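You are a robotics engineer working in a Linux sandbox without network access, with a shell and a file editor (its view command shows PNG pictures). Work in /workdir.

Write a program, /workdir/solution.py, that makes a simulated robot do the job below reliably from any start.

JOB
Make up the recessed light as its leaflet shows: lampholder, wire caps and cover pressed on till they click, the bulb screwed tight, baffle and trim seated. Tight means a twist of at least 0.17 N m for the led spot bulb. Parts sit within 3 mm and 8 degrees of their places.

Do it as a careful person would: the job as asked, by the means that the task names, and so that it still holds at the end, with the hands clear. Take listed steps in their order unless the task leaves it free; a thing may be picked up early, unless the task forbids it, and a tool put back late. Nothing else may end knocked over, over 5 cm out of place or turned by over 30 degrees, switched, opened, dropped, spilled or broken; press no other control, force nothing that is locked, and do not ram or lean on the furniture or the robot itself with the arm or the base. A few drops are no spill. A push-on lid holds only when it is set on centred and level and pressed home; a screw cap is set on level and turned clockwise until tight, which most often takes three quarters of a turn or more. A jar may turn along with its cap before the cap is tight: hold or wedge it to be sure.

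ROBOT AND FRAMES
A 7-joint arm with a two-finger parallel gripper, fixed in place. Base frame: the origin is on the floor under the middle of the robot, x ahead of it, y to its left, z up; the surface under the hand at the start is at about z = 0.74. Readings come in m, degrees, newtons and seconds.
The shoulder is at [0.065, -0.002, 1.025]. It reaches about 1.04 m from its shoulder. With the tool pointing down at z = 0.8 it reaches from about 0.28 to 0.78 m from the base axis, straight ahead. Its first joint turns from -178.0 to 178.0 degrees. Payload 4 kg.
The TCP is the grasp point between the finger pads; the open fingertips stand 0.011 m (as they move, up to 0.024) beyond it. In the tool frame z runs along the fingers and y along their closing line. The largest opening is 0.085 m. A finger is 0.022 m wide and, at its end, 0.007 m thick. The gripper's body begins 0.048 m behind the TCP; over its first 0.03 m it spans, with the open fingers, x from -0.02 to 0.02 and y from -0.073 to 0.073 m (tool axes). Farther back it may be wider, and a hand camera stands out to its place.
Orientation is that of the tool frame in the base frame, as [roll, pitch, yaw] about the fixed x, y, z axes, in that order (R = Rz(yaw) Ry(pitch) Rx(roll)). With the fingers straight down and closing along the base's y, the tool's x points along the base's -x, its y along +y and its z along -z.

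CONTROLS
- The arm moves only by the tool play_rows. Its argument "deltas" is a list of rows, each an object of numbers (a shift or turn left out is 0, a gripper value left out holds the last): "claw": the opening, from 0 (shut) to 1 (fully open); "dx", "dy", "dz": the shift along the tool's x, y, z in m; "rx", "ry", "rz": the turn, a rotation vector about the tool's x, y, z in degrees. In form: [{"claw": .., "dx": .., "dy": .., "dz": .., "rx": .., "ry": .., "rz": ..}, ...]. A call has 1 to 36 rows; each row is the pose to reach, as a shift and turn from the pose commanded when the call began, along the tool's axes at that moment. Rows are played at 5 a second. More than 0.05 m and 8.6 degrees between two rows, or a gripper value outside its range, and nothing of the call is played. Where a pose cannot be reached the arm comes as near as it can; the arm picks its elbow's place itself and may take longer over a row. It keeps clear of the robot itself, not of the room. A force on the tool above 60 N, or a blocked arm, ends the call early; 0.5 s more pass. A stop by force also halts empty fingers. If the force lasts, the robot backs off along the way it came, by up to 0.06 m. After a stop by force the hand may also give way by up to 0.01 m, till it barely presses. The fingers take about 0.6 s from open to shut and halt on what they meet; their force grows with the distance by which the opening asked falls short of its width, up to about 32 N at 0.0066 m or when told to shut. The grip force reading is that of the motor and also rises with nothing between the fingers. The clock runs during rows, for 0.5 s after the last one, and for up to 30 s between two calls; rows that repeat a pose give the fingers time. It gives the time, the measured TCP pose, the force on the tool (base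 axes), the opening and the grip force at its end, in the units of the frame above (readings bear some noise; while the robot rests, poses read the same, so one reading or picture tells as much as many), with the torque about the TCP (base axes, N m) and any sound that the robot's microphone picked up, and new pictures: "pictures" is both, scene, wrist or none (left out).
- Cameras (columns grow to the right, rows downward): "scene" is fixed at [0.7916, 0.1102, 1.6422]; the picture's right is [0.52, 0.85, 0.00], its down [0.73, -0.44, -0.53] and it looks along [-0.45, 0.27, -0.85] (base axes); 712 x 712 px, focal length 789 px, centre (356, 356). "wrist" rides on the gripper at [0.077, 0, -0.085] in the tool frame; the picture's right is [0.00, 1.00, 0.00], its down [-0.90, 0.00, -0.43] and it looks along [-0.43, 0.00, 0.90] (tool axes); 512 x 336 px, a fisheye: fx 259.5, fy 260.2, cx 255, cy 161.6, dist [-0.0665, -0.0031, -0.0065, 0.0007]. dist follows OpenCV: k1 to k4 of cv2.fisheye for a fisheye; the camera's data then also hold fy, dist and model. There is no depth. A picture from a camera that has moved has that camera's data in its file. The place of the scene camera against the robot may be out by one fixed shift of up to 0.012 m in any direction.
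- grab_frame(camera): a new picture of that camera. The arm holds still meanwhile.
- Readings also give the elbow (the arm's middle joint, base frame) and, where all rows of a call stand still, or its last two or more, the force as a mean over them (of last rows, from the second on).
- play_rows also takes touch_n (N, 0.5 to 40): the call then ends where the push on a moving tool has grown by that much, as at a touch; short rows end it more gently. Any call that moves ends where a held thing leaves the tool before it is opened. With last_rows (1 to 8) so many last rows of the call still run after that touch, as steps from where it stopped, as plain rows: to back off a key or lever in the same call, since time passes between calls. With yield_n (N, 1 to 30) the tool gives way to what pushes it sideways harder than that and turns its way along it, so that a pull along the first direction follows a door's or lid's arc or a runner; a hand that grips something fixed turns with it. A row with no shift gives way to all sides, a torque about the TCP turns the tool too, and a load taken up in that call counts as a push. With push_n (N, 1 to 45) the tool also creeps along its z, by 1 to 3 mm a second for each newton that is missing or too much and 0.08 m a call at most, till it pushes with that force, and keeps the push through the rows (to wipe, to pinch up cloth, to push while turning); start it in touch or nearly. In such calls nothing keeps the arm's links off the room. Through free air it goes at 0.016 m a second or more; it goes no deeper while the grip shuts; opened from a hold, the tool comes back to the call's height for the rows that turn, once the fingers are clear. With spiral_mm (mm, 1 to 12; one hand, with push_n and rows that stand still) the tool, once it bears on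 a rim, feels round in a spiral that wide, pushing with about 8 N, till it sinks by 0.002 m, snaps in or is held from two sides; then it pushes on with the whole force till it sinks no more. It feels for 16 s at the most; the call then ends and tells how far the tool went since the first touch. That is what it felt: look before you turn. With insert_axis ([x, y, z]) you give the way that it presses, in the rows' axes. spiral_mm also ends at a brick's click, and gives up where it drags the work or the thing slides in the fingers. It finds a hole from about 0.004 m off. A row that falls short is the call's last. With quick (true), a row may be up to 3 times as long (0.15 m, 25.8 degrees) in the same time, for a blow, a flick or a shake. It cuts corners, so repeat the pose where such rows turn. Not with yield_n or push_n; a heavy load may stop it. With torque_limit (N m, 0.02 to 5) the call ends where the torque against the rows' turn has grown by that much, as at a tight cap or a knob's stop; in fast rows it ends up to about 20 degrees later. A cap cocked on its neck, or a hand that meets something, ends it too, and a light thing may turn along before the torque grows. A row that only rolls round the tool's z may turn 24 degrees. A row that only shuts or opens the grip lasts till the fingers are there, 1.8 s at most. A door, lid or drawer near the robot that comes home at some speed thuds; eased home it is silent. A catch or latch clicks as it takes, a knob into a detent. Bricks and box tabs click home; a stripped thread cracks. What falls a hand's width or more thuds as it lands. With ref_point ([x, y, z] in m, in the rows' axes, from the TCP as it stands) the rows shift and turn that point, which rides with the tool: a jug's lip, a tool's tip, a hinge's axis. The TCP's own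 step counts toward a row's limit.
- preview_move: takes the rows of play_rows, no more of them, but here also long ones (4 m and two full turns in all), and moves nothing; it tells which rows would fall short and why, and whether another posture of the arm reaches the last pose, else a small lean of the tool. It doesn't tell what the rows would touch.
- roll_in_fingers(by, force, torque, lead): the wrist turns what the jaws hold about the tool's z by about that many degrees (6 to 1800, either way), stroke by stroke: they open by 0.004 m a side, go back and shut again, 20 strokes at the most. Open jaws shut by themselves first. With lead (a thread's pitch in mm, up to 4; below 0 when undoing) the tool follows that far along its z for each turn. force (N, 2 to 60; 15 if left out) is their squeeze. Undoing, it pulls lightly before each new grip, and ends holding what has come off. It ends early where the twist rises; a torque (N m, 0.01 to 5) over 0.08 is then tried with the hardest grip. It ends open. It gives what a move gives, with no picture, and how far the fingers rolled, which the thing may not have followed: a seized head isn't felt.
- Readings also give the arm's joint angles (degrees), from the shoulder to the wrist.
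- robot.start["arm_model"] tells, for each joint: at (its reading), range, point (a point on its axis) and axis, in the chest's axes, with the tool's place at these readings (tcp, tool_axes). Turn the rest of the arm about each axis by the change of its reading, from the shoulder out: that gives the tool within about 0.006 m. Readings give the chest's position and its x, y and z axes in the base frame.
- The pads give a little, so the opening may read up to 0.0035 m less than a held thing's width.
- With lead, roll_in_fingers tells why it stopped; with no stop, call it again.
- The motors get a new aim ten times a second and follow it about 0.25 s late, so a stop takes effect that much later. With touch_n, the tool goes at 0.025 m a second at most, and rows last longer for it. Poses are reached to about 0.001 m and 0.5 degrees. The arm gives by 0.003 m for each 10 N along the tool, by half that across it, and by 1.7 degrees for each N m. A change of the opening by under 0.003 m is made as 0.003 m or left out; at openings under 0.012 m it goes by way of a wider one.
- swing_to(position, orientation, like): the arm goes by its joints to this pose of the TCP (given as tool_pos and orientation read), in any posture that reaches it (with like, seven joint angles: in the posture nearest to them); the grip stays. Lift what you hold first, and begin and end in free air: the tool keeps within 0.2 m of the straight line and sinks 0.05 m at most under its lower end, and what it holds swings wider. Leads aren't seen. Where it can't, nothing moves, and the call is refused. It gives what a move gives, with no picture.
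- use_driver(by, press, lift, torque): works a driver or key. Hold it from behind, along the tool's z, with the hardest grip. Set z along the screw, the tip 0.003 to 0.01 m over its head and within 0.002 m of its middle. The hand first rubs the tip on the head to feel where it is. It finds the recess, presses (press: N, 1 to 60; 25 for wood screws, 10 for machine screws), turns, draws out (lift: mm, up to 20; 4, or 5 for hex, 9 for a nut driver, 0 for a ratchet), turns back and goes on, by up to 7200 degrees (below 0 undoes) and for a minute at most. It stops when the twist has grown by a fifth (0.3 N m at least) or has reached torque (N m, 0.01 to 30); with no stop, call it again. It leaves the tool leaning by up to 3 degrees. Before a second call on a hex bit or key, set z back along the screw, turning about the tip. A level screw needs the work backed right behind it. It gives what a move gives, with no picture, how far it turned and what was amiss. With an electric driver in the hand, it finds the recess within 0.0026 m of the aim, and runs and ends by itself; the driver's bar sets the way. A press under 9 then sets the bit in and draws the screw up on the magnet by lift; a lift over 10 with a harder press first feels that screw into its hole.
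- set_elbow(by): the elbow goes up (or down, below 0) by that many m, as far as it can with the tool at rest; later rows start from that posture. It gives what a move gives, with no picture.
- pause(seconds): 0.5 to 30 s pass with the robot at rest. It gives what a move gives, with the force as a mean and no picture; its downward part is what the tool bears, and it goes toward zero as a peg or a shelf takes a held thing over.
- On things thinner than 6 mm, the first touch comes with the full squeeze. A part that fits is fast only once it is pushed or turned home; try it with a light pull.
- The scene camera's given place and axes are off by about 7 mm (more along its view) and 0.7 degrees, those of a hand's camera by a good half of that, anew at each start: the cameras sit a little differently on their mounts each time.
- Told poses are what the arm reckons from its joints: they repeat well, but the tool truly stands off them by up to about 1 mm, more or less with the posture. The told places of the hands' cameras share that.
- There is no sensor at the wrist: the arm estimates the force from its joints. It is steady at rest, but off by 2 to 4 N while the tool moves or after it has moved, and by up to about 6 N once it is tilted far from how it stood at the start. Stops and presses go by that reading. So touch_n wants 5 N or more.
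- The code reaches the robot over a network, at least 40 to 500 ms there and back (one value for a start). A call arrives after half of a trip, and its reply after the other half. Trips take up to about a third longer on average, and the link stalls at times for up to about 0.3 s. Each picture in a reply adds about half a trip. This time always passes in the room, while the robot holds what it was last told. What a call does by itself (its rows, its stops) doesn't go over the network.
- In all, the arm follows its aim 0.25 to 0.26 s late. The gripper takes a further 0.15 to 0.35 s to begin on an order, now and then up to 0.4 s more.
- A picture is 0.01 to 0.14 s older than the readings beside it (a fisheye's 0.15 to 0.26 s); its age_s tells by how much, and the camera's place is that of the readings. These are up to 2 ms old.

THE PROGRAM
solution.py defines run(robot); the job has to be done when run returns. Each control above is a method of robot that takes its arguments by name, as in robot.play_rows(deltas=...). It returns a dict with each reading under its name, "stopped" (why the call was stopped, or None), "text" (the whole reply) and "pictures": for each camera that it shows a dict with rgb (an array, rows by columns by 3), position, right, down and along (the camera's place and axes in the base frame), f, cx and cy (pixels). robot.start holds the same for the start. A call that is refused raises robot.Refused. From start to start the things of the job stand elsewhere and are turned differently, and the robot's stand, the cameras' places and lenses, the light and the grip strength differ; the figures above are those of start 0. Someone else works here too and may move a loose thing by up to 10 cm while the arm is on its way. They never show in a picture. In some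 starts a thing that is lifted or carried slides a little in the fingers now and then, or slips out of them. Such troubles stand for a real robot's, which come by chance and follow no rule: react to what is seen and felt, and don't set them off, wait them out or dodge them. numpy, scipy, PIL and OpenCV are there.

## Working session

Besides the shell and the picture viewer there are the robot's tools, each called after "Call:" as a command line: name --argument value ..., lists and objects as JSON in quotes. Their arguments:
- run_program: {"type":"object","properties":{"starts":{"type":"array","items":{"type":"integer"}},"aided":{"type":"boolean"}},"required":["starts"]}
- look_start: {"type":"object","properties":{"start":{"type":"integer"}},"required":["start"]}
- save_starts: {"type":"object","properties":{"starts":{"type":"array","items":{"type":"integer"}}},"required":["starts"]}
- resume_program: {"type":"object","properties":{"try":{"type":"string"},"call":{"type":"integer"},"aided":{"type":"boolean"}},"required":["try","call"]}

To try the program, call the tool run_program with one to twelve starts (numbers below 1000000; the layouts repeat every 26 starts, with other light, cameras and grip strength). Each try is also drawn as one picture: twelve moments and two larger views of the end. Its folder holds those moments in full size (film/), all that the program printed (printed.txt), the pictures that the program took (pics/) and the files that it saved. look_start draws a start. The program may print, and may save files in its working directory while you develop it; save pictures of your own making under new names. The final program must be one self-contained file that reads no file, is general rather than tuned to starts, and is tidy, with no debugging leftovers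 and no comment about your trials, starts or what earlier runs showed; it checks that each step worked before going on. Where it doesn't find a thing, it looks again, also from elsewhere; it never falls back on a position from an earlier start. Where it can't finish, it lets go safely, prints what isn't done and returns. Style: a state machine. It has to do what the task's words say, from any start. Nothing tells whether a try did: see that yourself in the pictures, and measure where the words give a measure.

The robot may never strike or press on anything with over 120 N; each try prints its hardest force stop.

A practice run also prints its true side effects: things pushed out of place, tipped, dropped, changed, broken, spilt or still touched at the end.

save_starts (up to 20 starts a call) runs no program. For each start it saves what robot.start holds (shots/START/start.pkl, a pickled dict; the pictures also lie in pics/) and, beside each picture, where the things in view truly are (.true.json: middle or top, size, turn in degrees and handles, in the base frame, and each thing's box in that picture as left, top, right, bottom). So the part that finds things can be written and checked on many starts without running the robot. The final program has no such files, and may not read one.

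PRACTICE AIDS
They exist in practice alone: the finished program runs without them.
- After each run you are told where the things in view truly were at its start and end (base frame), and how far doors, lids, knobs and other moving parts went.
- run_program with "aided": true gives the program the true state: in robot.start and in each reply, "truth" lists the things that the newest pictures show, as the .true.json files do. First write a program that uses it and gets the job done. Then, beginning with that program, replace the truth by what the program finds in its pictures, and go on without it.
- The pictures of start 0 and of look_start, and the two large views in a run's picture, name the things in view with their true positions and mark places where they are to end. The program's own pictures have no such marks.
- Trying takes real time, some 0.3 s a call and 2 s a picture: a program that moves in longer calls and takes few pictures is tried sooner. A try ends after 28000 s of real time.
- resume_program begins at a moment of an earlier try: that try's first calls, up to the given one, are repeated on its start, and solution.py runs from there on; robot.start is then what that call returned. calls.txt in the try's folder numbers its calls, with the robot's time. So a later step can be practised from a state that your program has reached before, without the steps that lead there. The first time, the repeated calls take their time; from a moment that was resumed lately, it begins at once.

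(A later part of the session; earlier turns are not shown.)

View /tmp/m0.png

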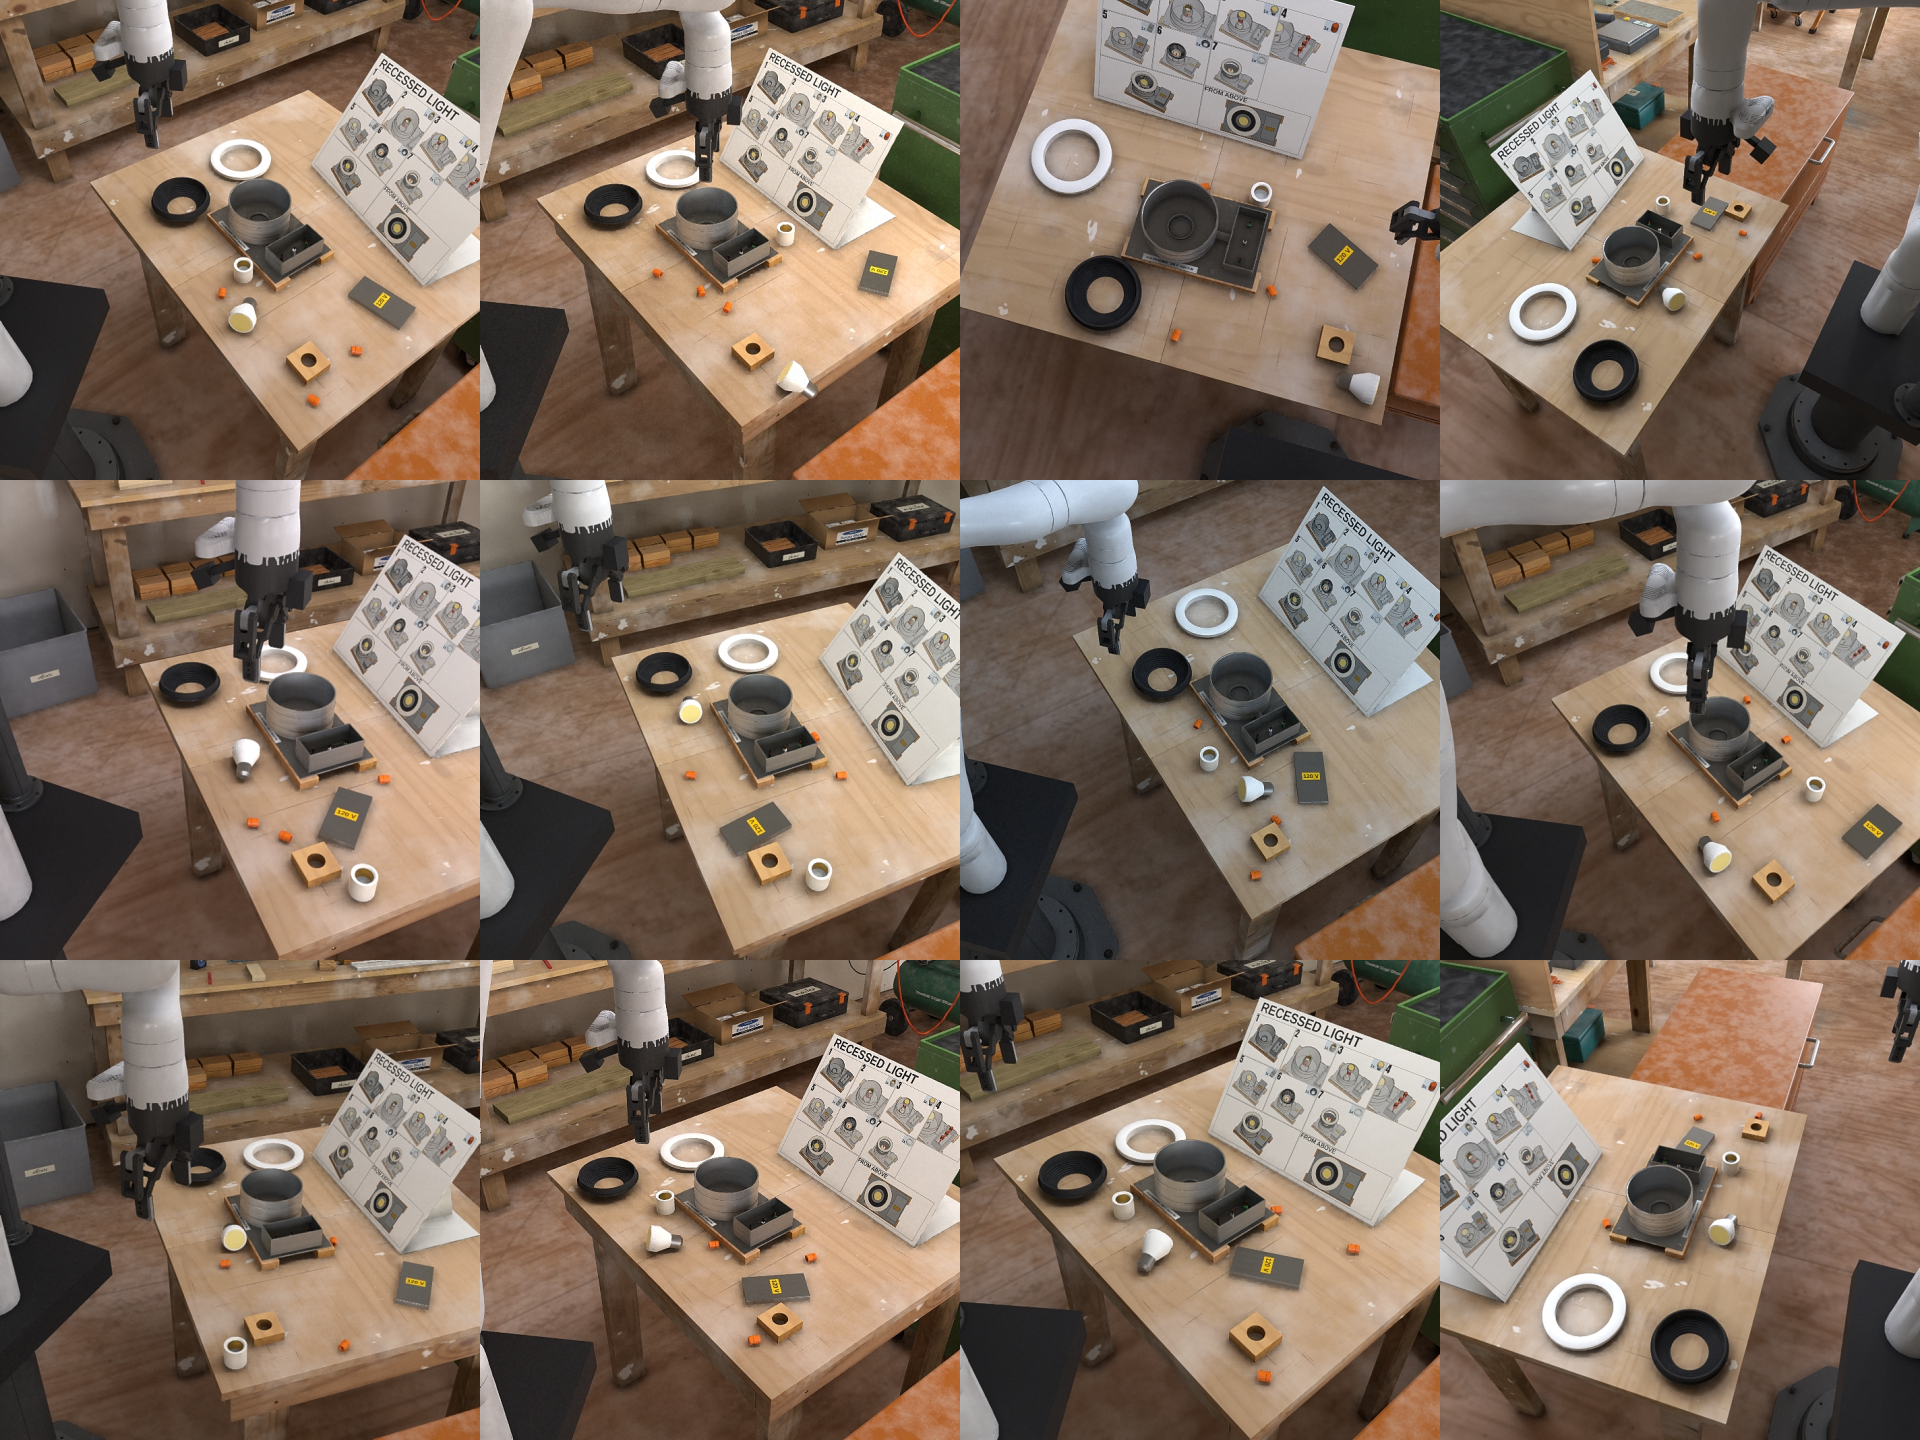

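View /tmp/m12.png

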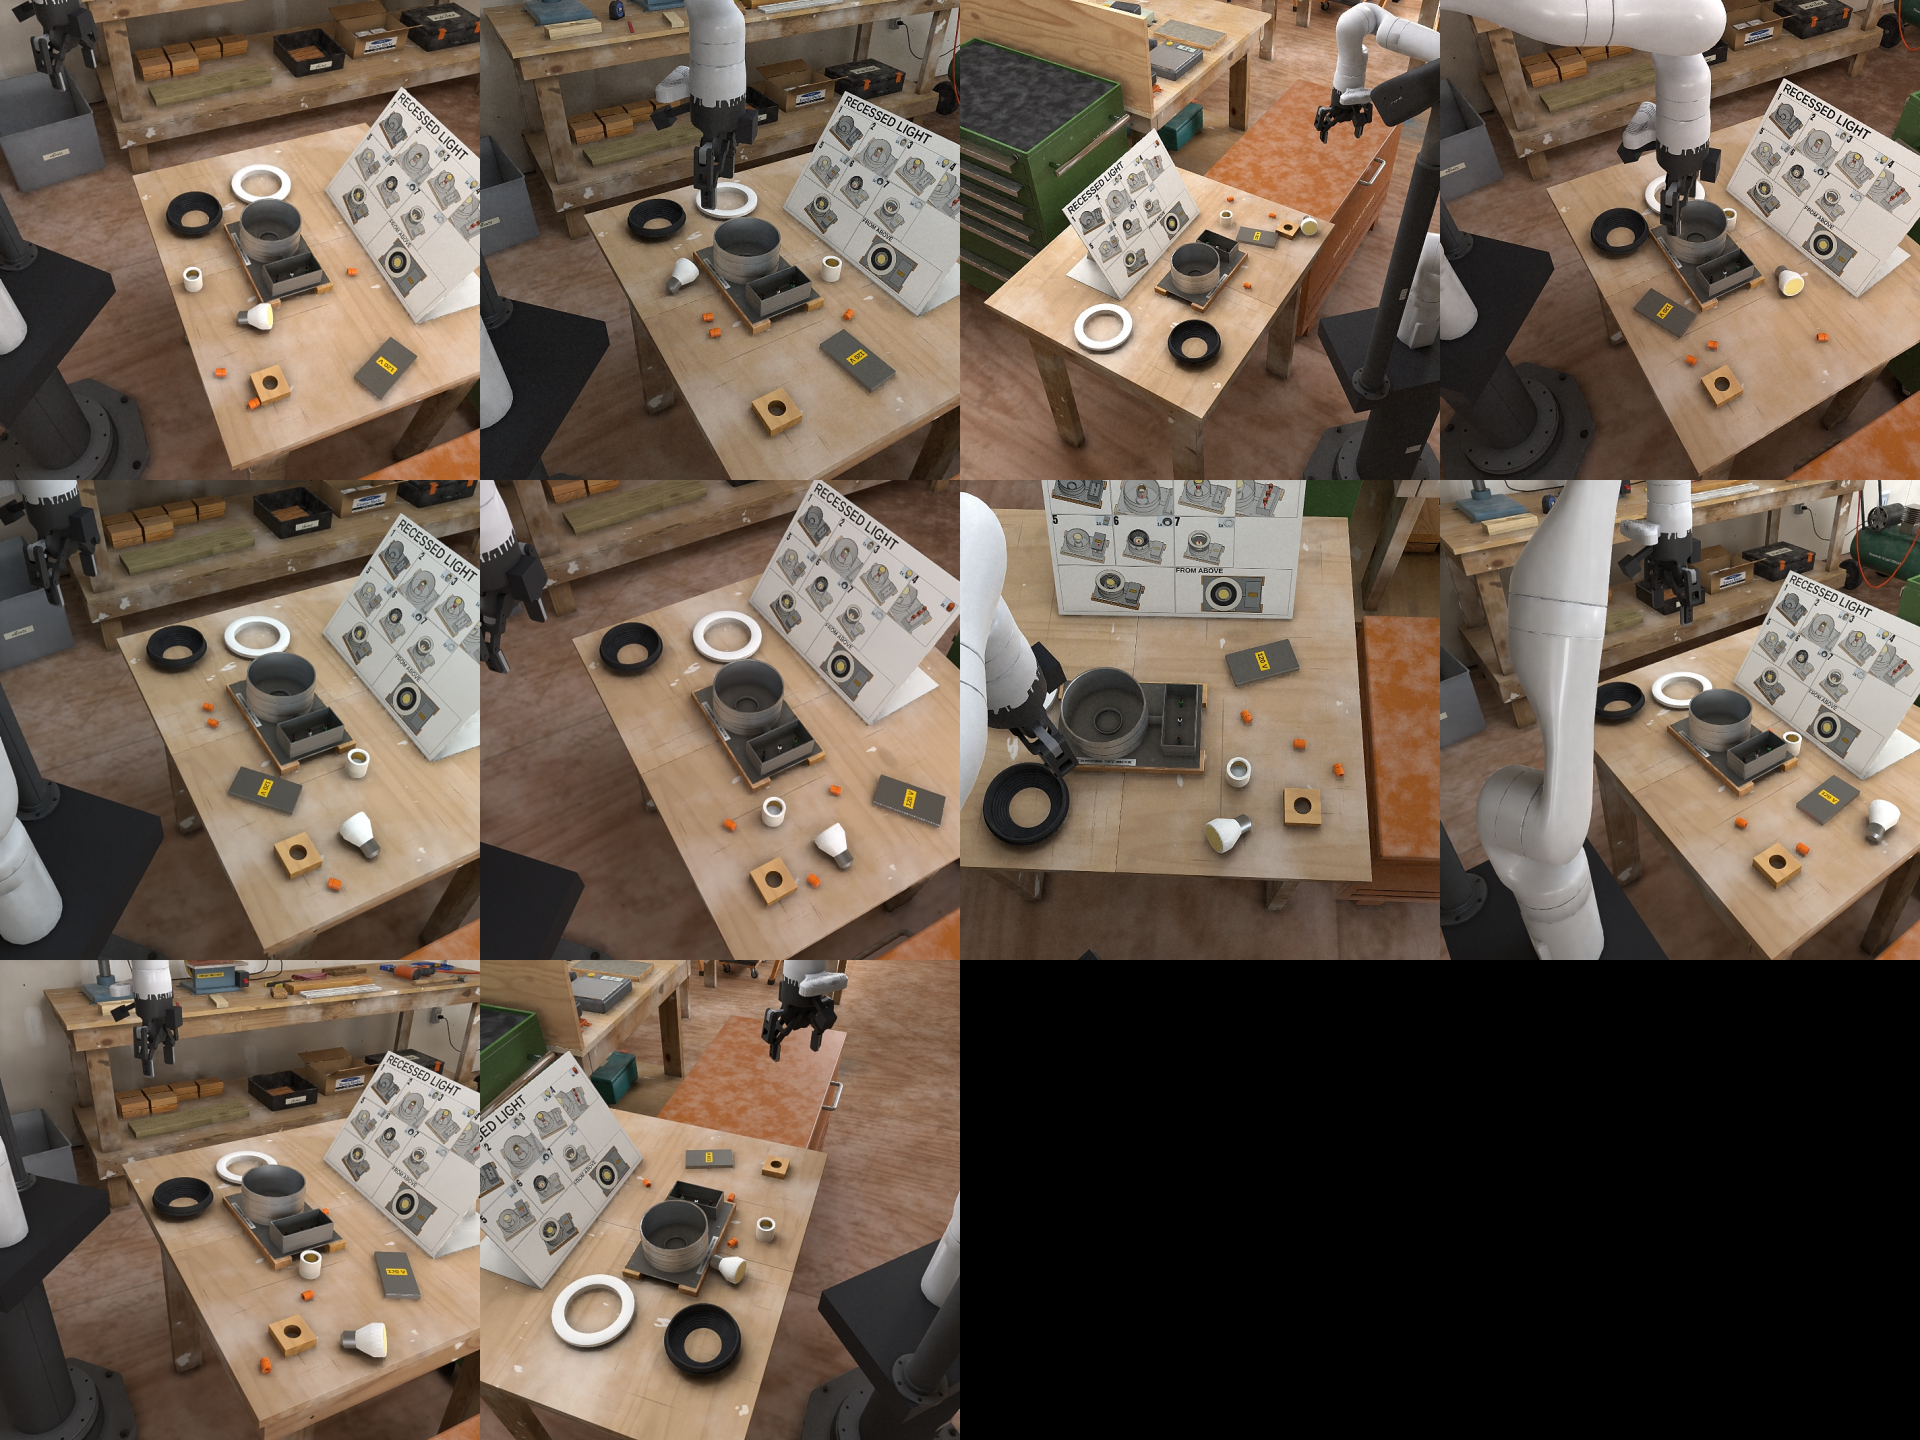

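```bash
cd /workdir; mkdir -p dev; cat > dev/base.py <<'EOF'
import numpy as np, cv2, pickle
from scipy.spatial.transform import Rotation as Rot

def unit(v):
    v=np.asarray(v,float); return v/np.linalg.norm(v)
def down(yaw, pitch=0.0):
    """tool z down, tool x at heading yaw (deg); pitch about tool y"""
    a=np.radians(yaw); x=np.array([np.cos(a),np.sin(a),0]); z=np.array([0,0,-1.0])
    R=np.column_stack([x,np.cross(z,x),z])
    return R@Rot.from_euler('y',pitch,degrees=True).as_matrix()
class Arm:
    def __init__(s,robot):
        s.r=robot; s.take(robot.start); s.log=[]
    def take(s,rep):
        s.rep=rep; s.p=np.array(rep['tool_pos']); s.R=Rot.from_euler('xyz',rep['orientation'],degrees=True).as_matrix()
        return rep
    def rows(s,p,R,step=0.04,ang=8,claw=None):
        d=s.R.T@(np.asarray(p)-s.p); rv=Rot.from_matrix(s.R.T@R).as_rotvec(degrees=True)
        n=max(1,int(np.ceil(max(np.linalg.norm(d)/step,np.linalg.norm(rv)/ang))))
        out=[]
        for k in range(1,n+1):
            f=k/n; row=dict(zip(('dx','dy','dz','rx','ry','rz'),map(float,np.r_[d*f,rv*f])))
            if claw is not None: row['claw']=claw
            out.append(row)
        return out
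    def go(s,p,R=None,step=0.04,ang=8,claw=None,**kw):
        R=s.R if R is None else R
        while True:
            rows=s.rows(p,R,step,ang,claw)
            s.take(s.r.play_rows(deltas=rows[:36],**kw))
            if len(rows)<=36 or s.rep['stopped']: return s.rep
    def grip(s,c):
        return s.take(s.r.play_rows(deltas=[{'claw':c}]))
    def pic(s,name,cam='wrist'):
        rep=s.r.grab_frame(camera=cam); pic=rep['pictures'][cam]
        pickle.dump(dict(pic=pic,p=s.p,R=s.R,truth=rep.get('truth'),rep={k:v for k,v in s.rep.items() if k!='pictures'}),open(f'{name}.pkl','wb'))
        return rep
EOF
cp dev/base.py solution.py; cat >> solution.py <<'EOF'

def run(robot):
    a=Arm(robot)
    print(robot.start['truth'])
    T=robot.start['truth']
    def lookat(name,pt,h,yaw):
        R=down(yaw)
        # camera axis passes through pt at TCP height h above pt
        p=np.array(pt)+[0,0,h]
        p=p-R[:,0]*(0.077-(h+0.085)*0.476*0.6)
        rep=a.go(p,R); print(name,rep['text']); r=a.pic(name); print(r['text'], r.keys())
    a.go(a.p+[0,0,0.0],down(220))
    lookat('can',[0.36,0.49,0.75],0.16,230)
    lookat('can2',[0.36,0.49,0.75],0.10,230)
    lookat('box',[0.48,0.49,0.75],0.12,230)
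    lookat('box2',[0.48,0.49,0.75],0.08,180)
    lookat('bulb',[0.597,0.422,0.74],0.09,200)
    lookat('cap',[0.489,0.387,0.74],0.04,200)
    lookat('cap2',[0.489,0.387,0.74],0.04,280)
    lookat('cap3',[0.489,0.387,0.74],0.04,120)
    a.go(a.p+[0,0,0.15],down(220))
    lookat('baffle',[0.198,0.374,0.74],0.12,240)
    lookat('ring',[0.145,0.576,0.74],0.12,240)
    a.pic('sc','scene')
EOF
```

```text
(no output)
```

Call:
run_program --starts '[0]' --aided true

```text
start 0: the program ran to its end; ended at 32 s after 23 calls; force stops 0; side effects: none; picture: runs/003_start0/film.png
truly, at the start (base frame, m): light baffle middle [0.198, 0.374, 0.758], turned -52.0 degrees; light trim ring middle [0.145, 0.576, 0.749], turned -8.0 degrees; porcelain lampholder middle [0.341, 0.632, 0.759], turned -124.0 degrees; led spot bulb middle [0.597, 0.422, 0.76], turned 10.0 degrees; push-on wire cap middle [0.544, 0.486, 0.747], turned -115.0 degrees; push-on wire cap middle [0.489, 0.387, 0.747], turned 100.0 degrees; push-on wire cap middle [0.632, 0.329, 0.747], turned 121.0 degrees; splice cover middle [0.633, 0.527, 0.745], turned -171.0 degrees
truly, at the end (base frame, m): light baffle middle [0.198, 0.374, 0.758], turned -52.0 degrees; light trim ring middle [0.145, 0.576, 0.749], turned -8.0 degrees; porcelain lampholder middle [0.341, 0.632, 0.759], turned -124.0 degrees; led spot bulb middle [0.597, 0.422, 0.76], turned 10.0 degrees; push-on wire cap middle [0.544, 0.486, 0.747], turned -115.0 degrees; push-on wire cap middle [0.489, 0.387, 0.747], turned 100.0 degrees; push-on wire cap middle [0.632, 0.329, 0.747], turned 121.0 degrees; splice cover middle [0.633, 0.527, 0.745], turned -171.0 degrees; recessed light leaflet middle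 [0.3, 0.816, 0.873], turned -2.0 degrees
ion: [179.8, 0.0, -159.8]
force: [0.0, 1.1, 2.2]
torque: [-0.19, -0.1, 0.1]
grip_width: 0.0851
grip_force: 0.0
joint angles: [36.6, 57.0, -8.0, 65.5, 7.7, 58.0, 155.1]
elbow: [0.3461, 0.2061, 1.2551]
joints allow a turn about the tool's z of: [360.0, -40.0]
chest position: [0.0, -0.0, 1.0248]
chest axes: [[1.0, 0.0, 0.0], [0.0, 1.0, 0.0], [0.0, 0.0, 1.0]]
taken dict_keys(['stopped', 'text', 'taken', 'truth', 'pictures'])
cap2 t: 18.3
tool_pos: [0.4918, 0.4204, 0.7802]
orientation: [179.9, 0.0, -100.0]
force: [0.3, 0.3, 2.5]
torque: [0.01, 0.05, 0.03]
grip_width: 0.0851
grip_force: 0.0
joint angles: [17.2, 89.5, -99.5, 68.0, 93.0, 99.0, 174.9]
elbow: [0.4658, 0.112, 1.0349]
out of reach, approached as far as the arm can: row 8 (row 8: joint 7 at its end (1 is at the shoulder); short by 0.002 m and 4.0 degrees)
joints allow a turn about the tool's z of: [350.0, 0.0]
chest position: [0.0, -0.0, 1.0248]
chest axes: [[1.0, 0.0, 0.0], [0.0, 1.0, 0.0], [0.0, 0.0, 1.0]]
taken dict_keys(['stopped', 'text', 'taken', 'truth', 'pictures'])
cap3 t: 22.8
tool_pos: [0.5105, 0.3515, 0.7805]
orientation: [-179.9, 0.1, 120.1]
force: [-1.9, 0.5, 1.7]
torque: [-0.07, -0.25, 0.02]
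grip_width: 0.0851
grip_force: 0.1
joint angles: [7.5, 88.3, -97.1, 76.4, 90.0, 97.4, 36.1]
elbow: [0.4782, 0.043, 1.0439]
joints allow a turn about the tool's z of: [210.0, -130.0]
chest position: [0.0, -0.0, 1.0248]
chest axes: [[1.0, 0.0, 0.0], [0.0, 1.0, 0.0], [0.0, 0.0, 1.0]]
taken dict_keys(['stopped', 'text', 'taken', 'truth', 'pictures'])
baffle t: 29.3
tool_pos: [0.2077, 0.389, 0.8602]
orientation: [-179.8, -0.2, -120.1]
force: [-0.8, 1.9, 1.2]
torque: [-0.28, -0.15, 0.05]
grip_width: 0.0851
grip_force: 0.0
joint angles: [25.7, 70.8, -94.6, 106.1, 70.1, 89.2, 107.4]
elbow: [0.421, 0.1599, 1.1691]
joints allow a turn about the tool's z of: [360.0, -70.0]
chest position: [0.0, -0.0, 1.0248]
chest axes: [[1.0, 0.0, 0.0], [0.0, 1.0, 0.0], [0.0, 0.0, 1.0]]
taken dict_keys(['stopped', 'text', 'taken', 'truth', 'pictures'])
ring t: 31.3
tool_pos: [0.1538, 0.5925, 0.8596]
orientation: [179.9, -0.4, -120.1]
force: [-2.2, 0.9, 1.8]
torque: [-0.04, -0.26, 0.01]
grip_width: 0.0851
grip_force: 0.1
joint angles: [54.0, 74.8, -87.2, 64.6, 74.7, 94.1, 121.2]
elbow: [0.307, 0.32, 1.141]
joints allow a turn about the tool's z of: [360.0, -50.0]
chest position: [0.0, -0.0, 1.0248]
chest axes: [[1.0, 0.0, 0.0], [0.0, 1.0, 0.0], [0.0, 0.0, 1.0]]
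taken dict_keys(['stopped', 'text', 'taken', 'truth', 'pictures'])
```

```bash
cd /workdir; ls -R runs/003_start0 | head -70; cat runs/003_start0/calls.txt; head -60 runs/003_start0/printed.txt
```

```text
runs/003_start0:
baffle.pkl
box.pkl
box2.pkl
bulb.pkl
calls.txt
can.pkl
can2.pkl
cap.pkl
cap2.pkl
cap3.pkl
film
film.png
pics
printed.txt
ring.pkl
sc.pkl
solution.py

runs/003_start0/film:
00_0s.png
01_6s.png
02_6s.png
03_12s.png
04_18s.png
05_18s.png
06_26s.png
07_26s.png
08_31s.png
09_32s.png
10_32s.png
11_32s.png

runs/003_start0/pics:
000_scene.json
000_scene.png
000_wrist.json
000_wrist.png
003_wrist.json
003_wrist.png
006_wrist.json
006_wrist.png
008_wrist.json
008_wrist.png
010_wrist.json
010_wrist.png
013_wrist.json
013_wrist.png
015_wrist.json
015_wrist.png
018_wrist.json
018_wrist.png
020_wrist.json
020_wrist.png
024_wrist.json
024_wrist.png
026_wrist.json
026_wrist.png
028_scene.json
028_scene.png
1 1.8 s play_rows
2 4.4 s play_rows
3 4.5 s grab_frame
4 5.6 s play_rows
5 5.8 s grab_frame
6 7.2 s play_rows
7 7.4 s grab_frame
8 9.5 s play_rows
9 9.6 s grab_frame
10 12.1 s play_rows
11 12.2 s grab_frame
12 14.4 s play_rows
13 14.5 s grab_frame
14 18.3 s play_rows
15 18.4 s grab_frame
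16 22.8 s play_rows
17 22.9 s grab_frame
18 26.3 s play_rows
19 29.3 s play_rows
20 29.4 s grab_frame
21 31.3 s play_rows
22 31.5 s grab_frame
23 31.7 s grab_frame
[{'name': 'light baffle', 'centre': [0.198, 0.374, 0.758], 'size': [0.134, 0.134, 0.037], 'yaw': -52.0, 'tilt': 0, 'foot_top_z': [0.74, 0.777]}, {'name': 'light trim ring', 'centre': [0.145, 0.576, 0.749], 'size': [0.15, 0.15, 0.018], 'yaw': -8.0, 'tilt': 0, 'foot_top_z': [0.74, 0.758]}, {'name': 'porcelain lampholder', 'centre': [0.341, 0.632, 0.759], 'size': [0.038, 0.038, 0.038], 'yaw': -124.0, 'tilt': 0, 'foot_top_z': [0.74, 0.778]}, {'name': 'led spot bulb', 'centre': [0.597, 0.422, 0.76], 'size': [0.05, 0.05, 0.066], 'yaw': 10.0, 'tilt': 74, 'foot_top_z': [0.727, 0.793]}, {'name': 'push-on wire cap', 'centre': [0.544, 0.486, 0.747], 'size': [0.014, 0.014, 0.019], 'yaw': -115.0, 'tilt': 90, 'foot_top_z': [0.74, 0.754]}, {'name': 'push-on wire cap', 'centre': [0.489, 0.387, 0.747], 'size': [0.014, 0.014, 0.019], 'yaw': 100.0, 'tilt': 90, 'foot_top_z': [0.74, 0.754]}, {'name': 'push-on wire cap', 'centre': [0.632, 0.329, 0.747], 'size': [0.014, 0.014, 0.019], 'yaw': 121.0, 'tilt': 90, 'foot_top_z': [0.74, 0.754]}, {'name': 'splice cover', 'centre': [0.633, 0.527, 0.745], 'size': [0.06, 0.116, 0.011], 'yaw': -171.0, 'tilt': 0, 'foot_top_z': [0.74, 0.751]}]
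can t: 4.4
tool_pos: [0.3652, 0.4947, 0.9106]
orientation: [179.9, -0.3, -130.3]
force: [0.2, 0.9, 1.3]
torque: [-0.21, 0.07, 0.03]
grip_width: 0.0851
grip_force: 0.1
joint angles: [53.7, 43.8, -8.9, 67.1, 6.4, 69.8, 167.3]
elbow: [0.2361, 0.231, 1.329]
joints allow a turn about the tool's z of: [360.0, -30.0]
chest position: [0.0, -0.0, 1.0248]
chest axes: [[1.0, 0.0, 0.0], [0.0, 1.0, 0.0], [0.0, 0.0, 1.0]]
taken dict_keys(['stopped', 'text', 'taken', 'truth', 'pictures'])
can2 t: 5.6
tool_pos: [0.3755, 0.509, 0.8495]
orientation: [-179.9, 0.0, -130.0]
force: [-1.1, 1.1, 1.3]
torque: [-0.2, -0.13, 0.04]
grip_width: 0.0851
grip_force: 0.1
joint angles: [54.7, 49.5, -7.1, 67.3, 6.2, 63.6, 167.8]
elbow: [0.2489, 0.2579, 1.299]
joints allow a turn about the tool's z of: [360.0, -30.0]
chest position: [0.0, -0.0, 1.0248]
chest axes: [[1.0, 0.0, 0.0], [0.0, 1.0, 0.0], [0.0, 0.0, 1.0]]
taken dict_keys(['stopped', 'text', 'taken', 'truth', 'pictures'])
box t: 7.2
tool_pos: [0.4917, 0.5037, 0.8698]
orientation: [-179.9, -0.1, -130.0]
force: [-0.4, 1.0, 2.3]
torque: [-0.26, -0.06, 0.01]
grip_width: 0.0851
grip_force: 0.1
joint angles: [44.7, 58.9, -14.2, 44.2, 12.4, 78.1, 175.2]
elbow: [0.3191, 0.2491, 1.243]
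joints allow a turn about the tool's z of: [360.0, 0.0]
chest position: [0.0, -0.0, 1.0248]
chest axes: [[1.0, -0.0001, 0.0], [0.0001, 1.0, 0.0], [0.0, 0.0, 1.0]]
taken dict_keys(['stopped', 'text', 'taken', 'truth', 'pictures'])
box2 t: 9.5
tool_pos: [0.5104, 0.4907, 0.8312]
orientation: [179.7, 0.0, 179.9]
force: [-3.3, 0.3, 3.7]
torque: [0.01, -0.37, 0.11]
grip_width: 0.0851
grip_force: 0.0
joint angles: [45.4, 60.4, -5.5, 47.1, 4.9, 72.5, 130.4]
elbow: [0.3211, 0.256, 1.2329]
joints allow a turn about the tool's z of: [330.0, -50.0]
chest position: [0.0, -0.0, 1.0248]
chest axes: [[1.0, 0.0, 0.0], [0.0, 1.0, 0.0], [0.0, 0.0, 1.0]]
taken dict_keys(['stopped', 'text', 'taken', 'truth', 'pictures'])
bulb t: 12.1
tool_pos: [0.6219, 0.4324, 0.8291]
orientation: [-179.8, 0.2, -159.8]
force: [-1.4, 0.0, 1.9]
torque: [-0.02, -0.24, -0.07]
grip_width: 0.0851
grip_force: 0.0
```

View /workdir/runs/003_start0/film.png

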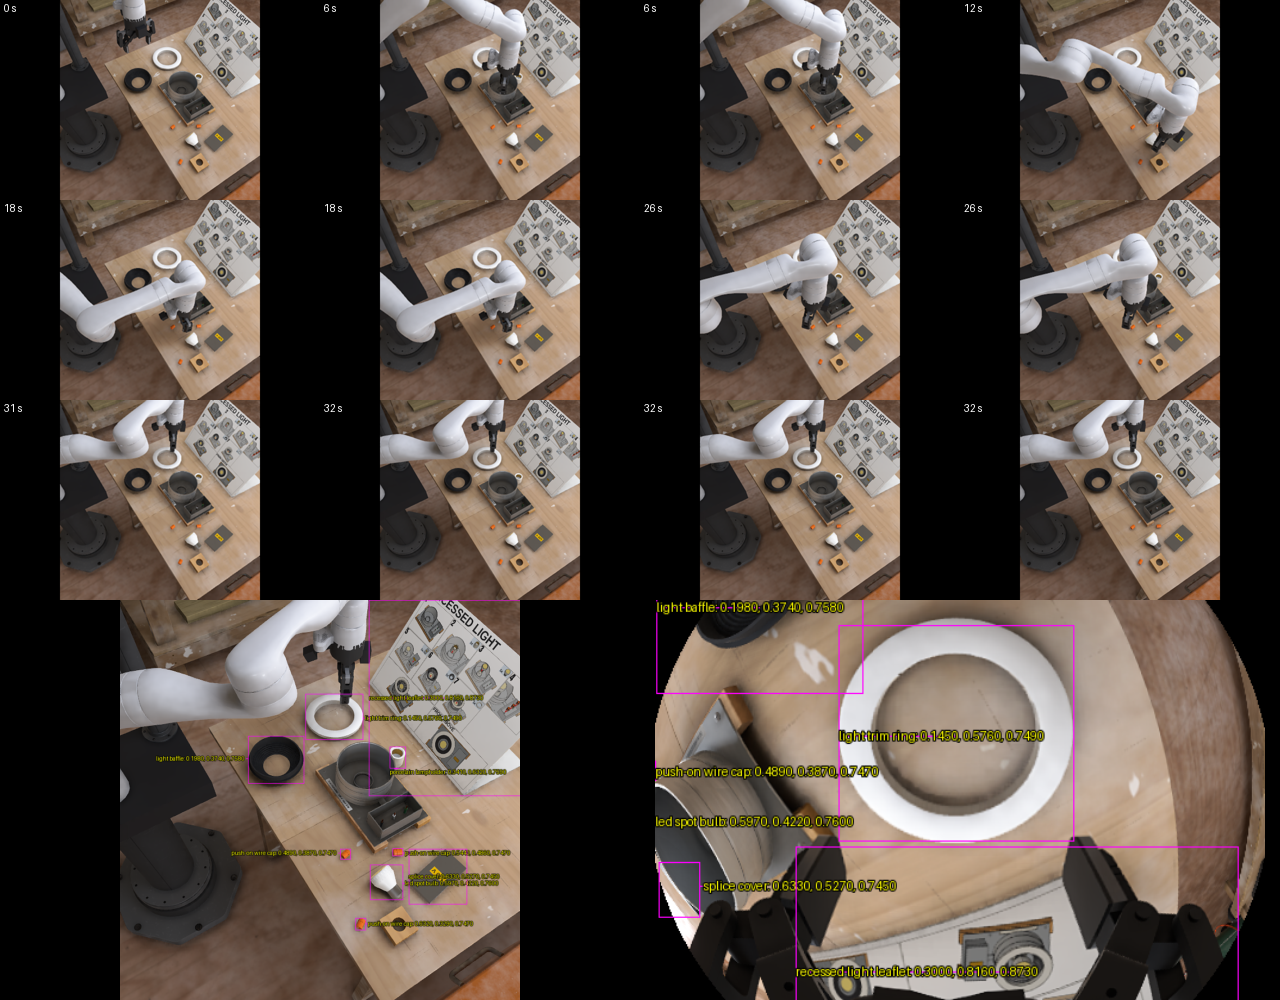

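```bash
cd /workdir; cat > dev/mont.py <<'EOF'
import sys,pickle,cv2,numpy as np
def load(f):
    if f.endswith('.pkl'): return pickle.load(open(f,'rb'))['pic']['rgb'][:,:,::-1].copy()
    return cv2.imread(f)
def mont(ims,cols,out,sc=1,labels=None):
    ims=[cv2.resize(i,None,fx=sc,fy=sc,interpolation=cv2.INTER_CUBIC if sc>=1 else cv2.INTER_AREA) for i in ims]
    h=max(i.shape[0] for i in ims); w=max(i.shape[1] for i in ims)
    rows=(len(ims)+cols-1)//cols
    M=np.zeros((rows*h,cols*w,3),np.uint8)
    for k,i in enumerate(ims):
        y,x=k//cols*h,k%cols*w
        M[y:y+i.shape[0],x:x+i.shape[1]]=i
        if labels: cv2.putText(M,str(labels[k]),(x+3,y+14),0,0.5,(0,255,0),1)
    cv2.imwrite(out,M)
if __name__=='__main__':
    cols=int(sys.argv[1]); sc=float(sys.argv[2]); fs=sys.argv[3:]
    mont([load(f) for f in fs],cols,'/tmp/m.png',sc,[f.split('/')[-1] for f in fs])
EOF
cd runs/003_start0; python3 ../../dev/mont.py 2 1.8 can.pkl can2.pkl box.pkl box2.pkl; cp /tmp/m.png /tmp/m1.png;  python3 ../../dev/mont.py 2 1.8 bulb.pkl cap.pkl cap2.pkl cap3.pkl baffle.pkl ring.pkl
```

```text
(no output)
```

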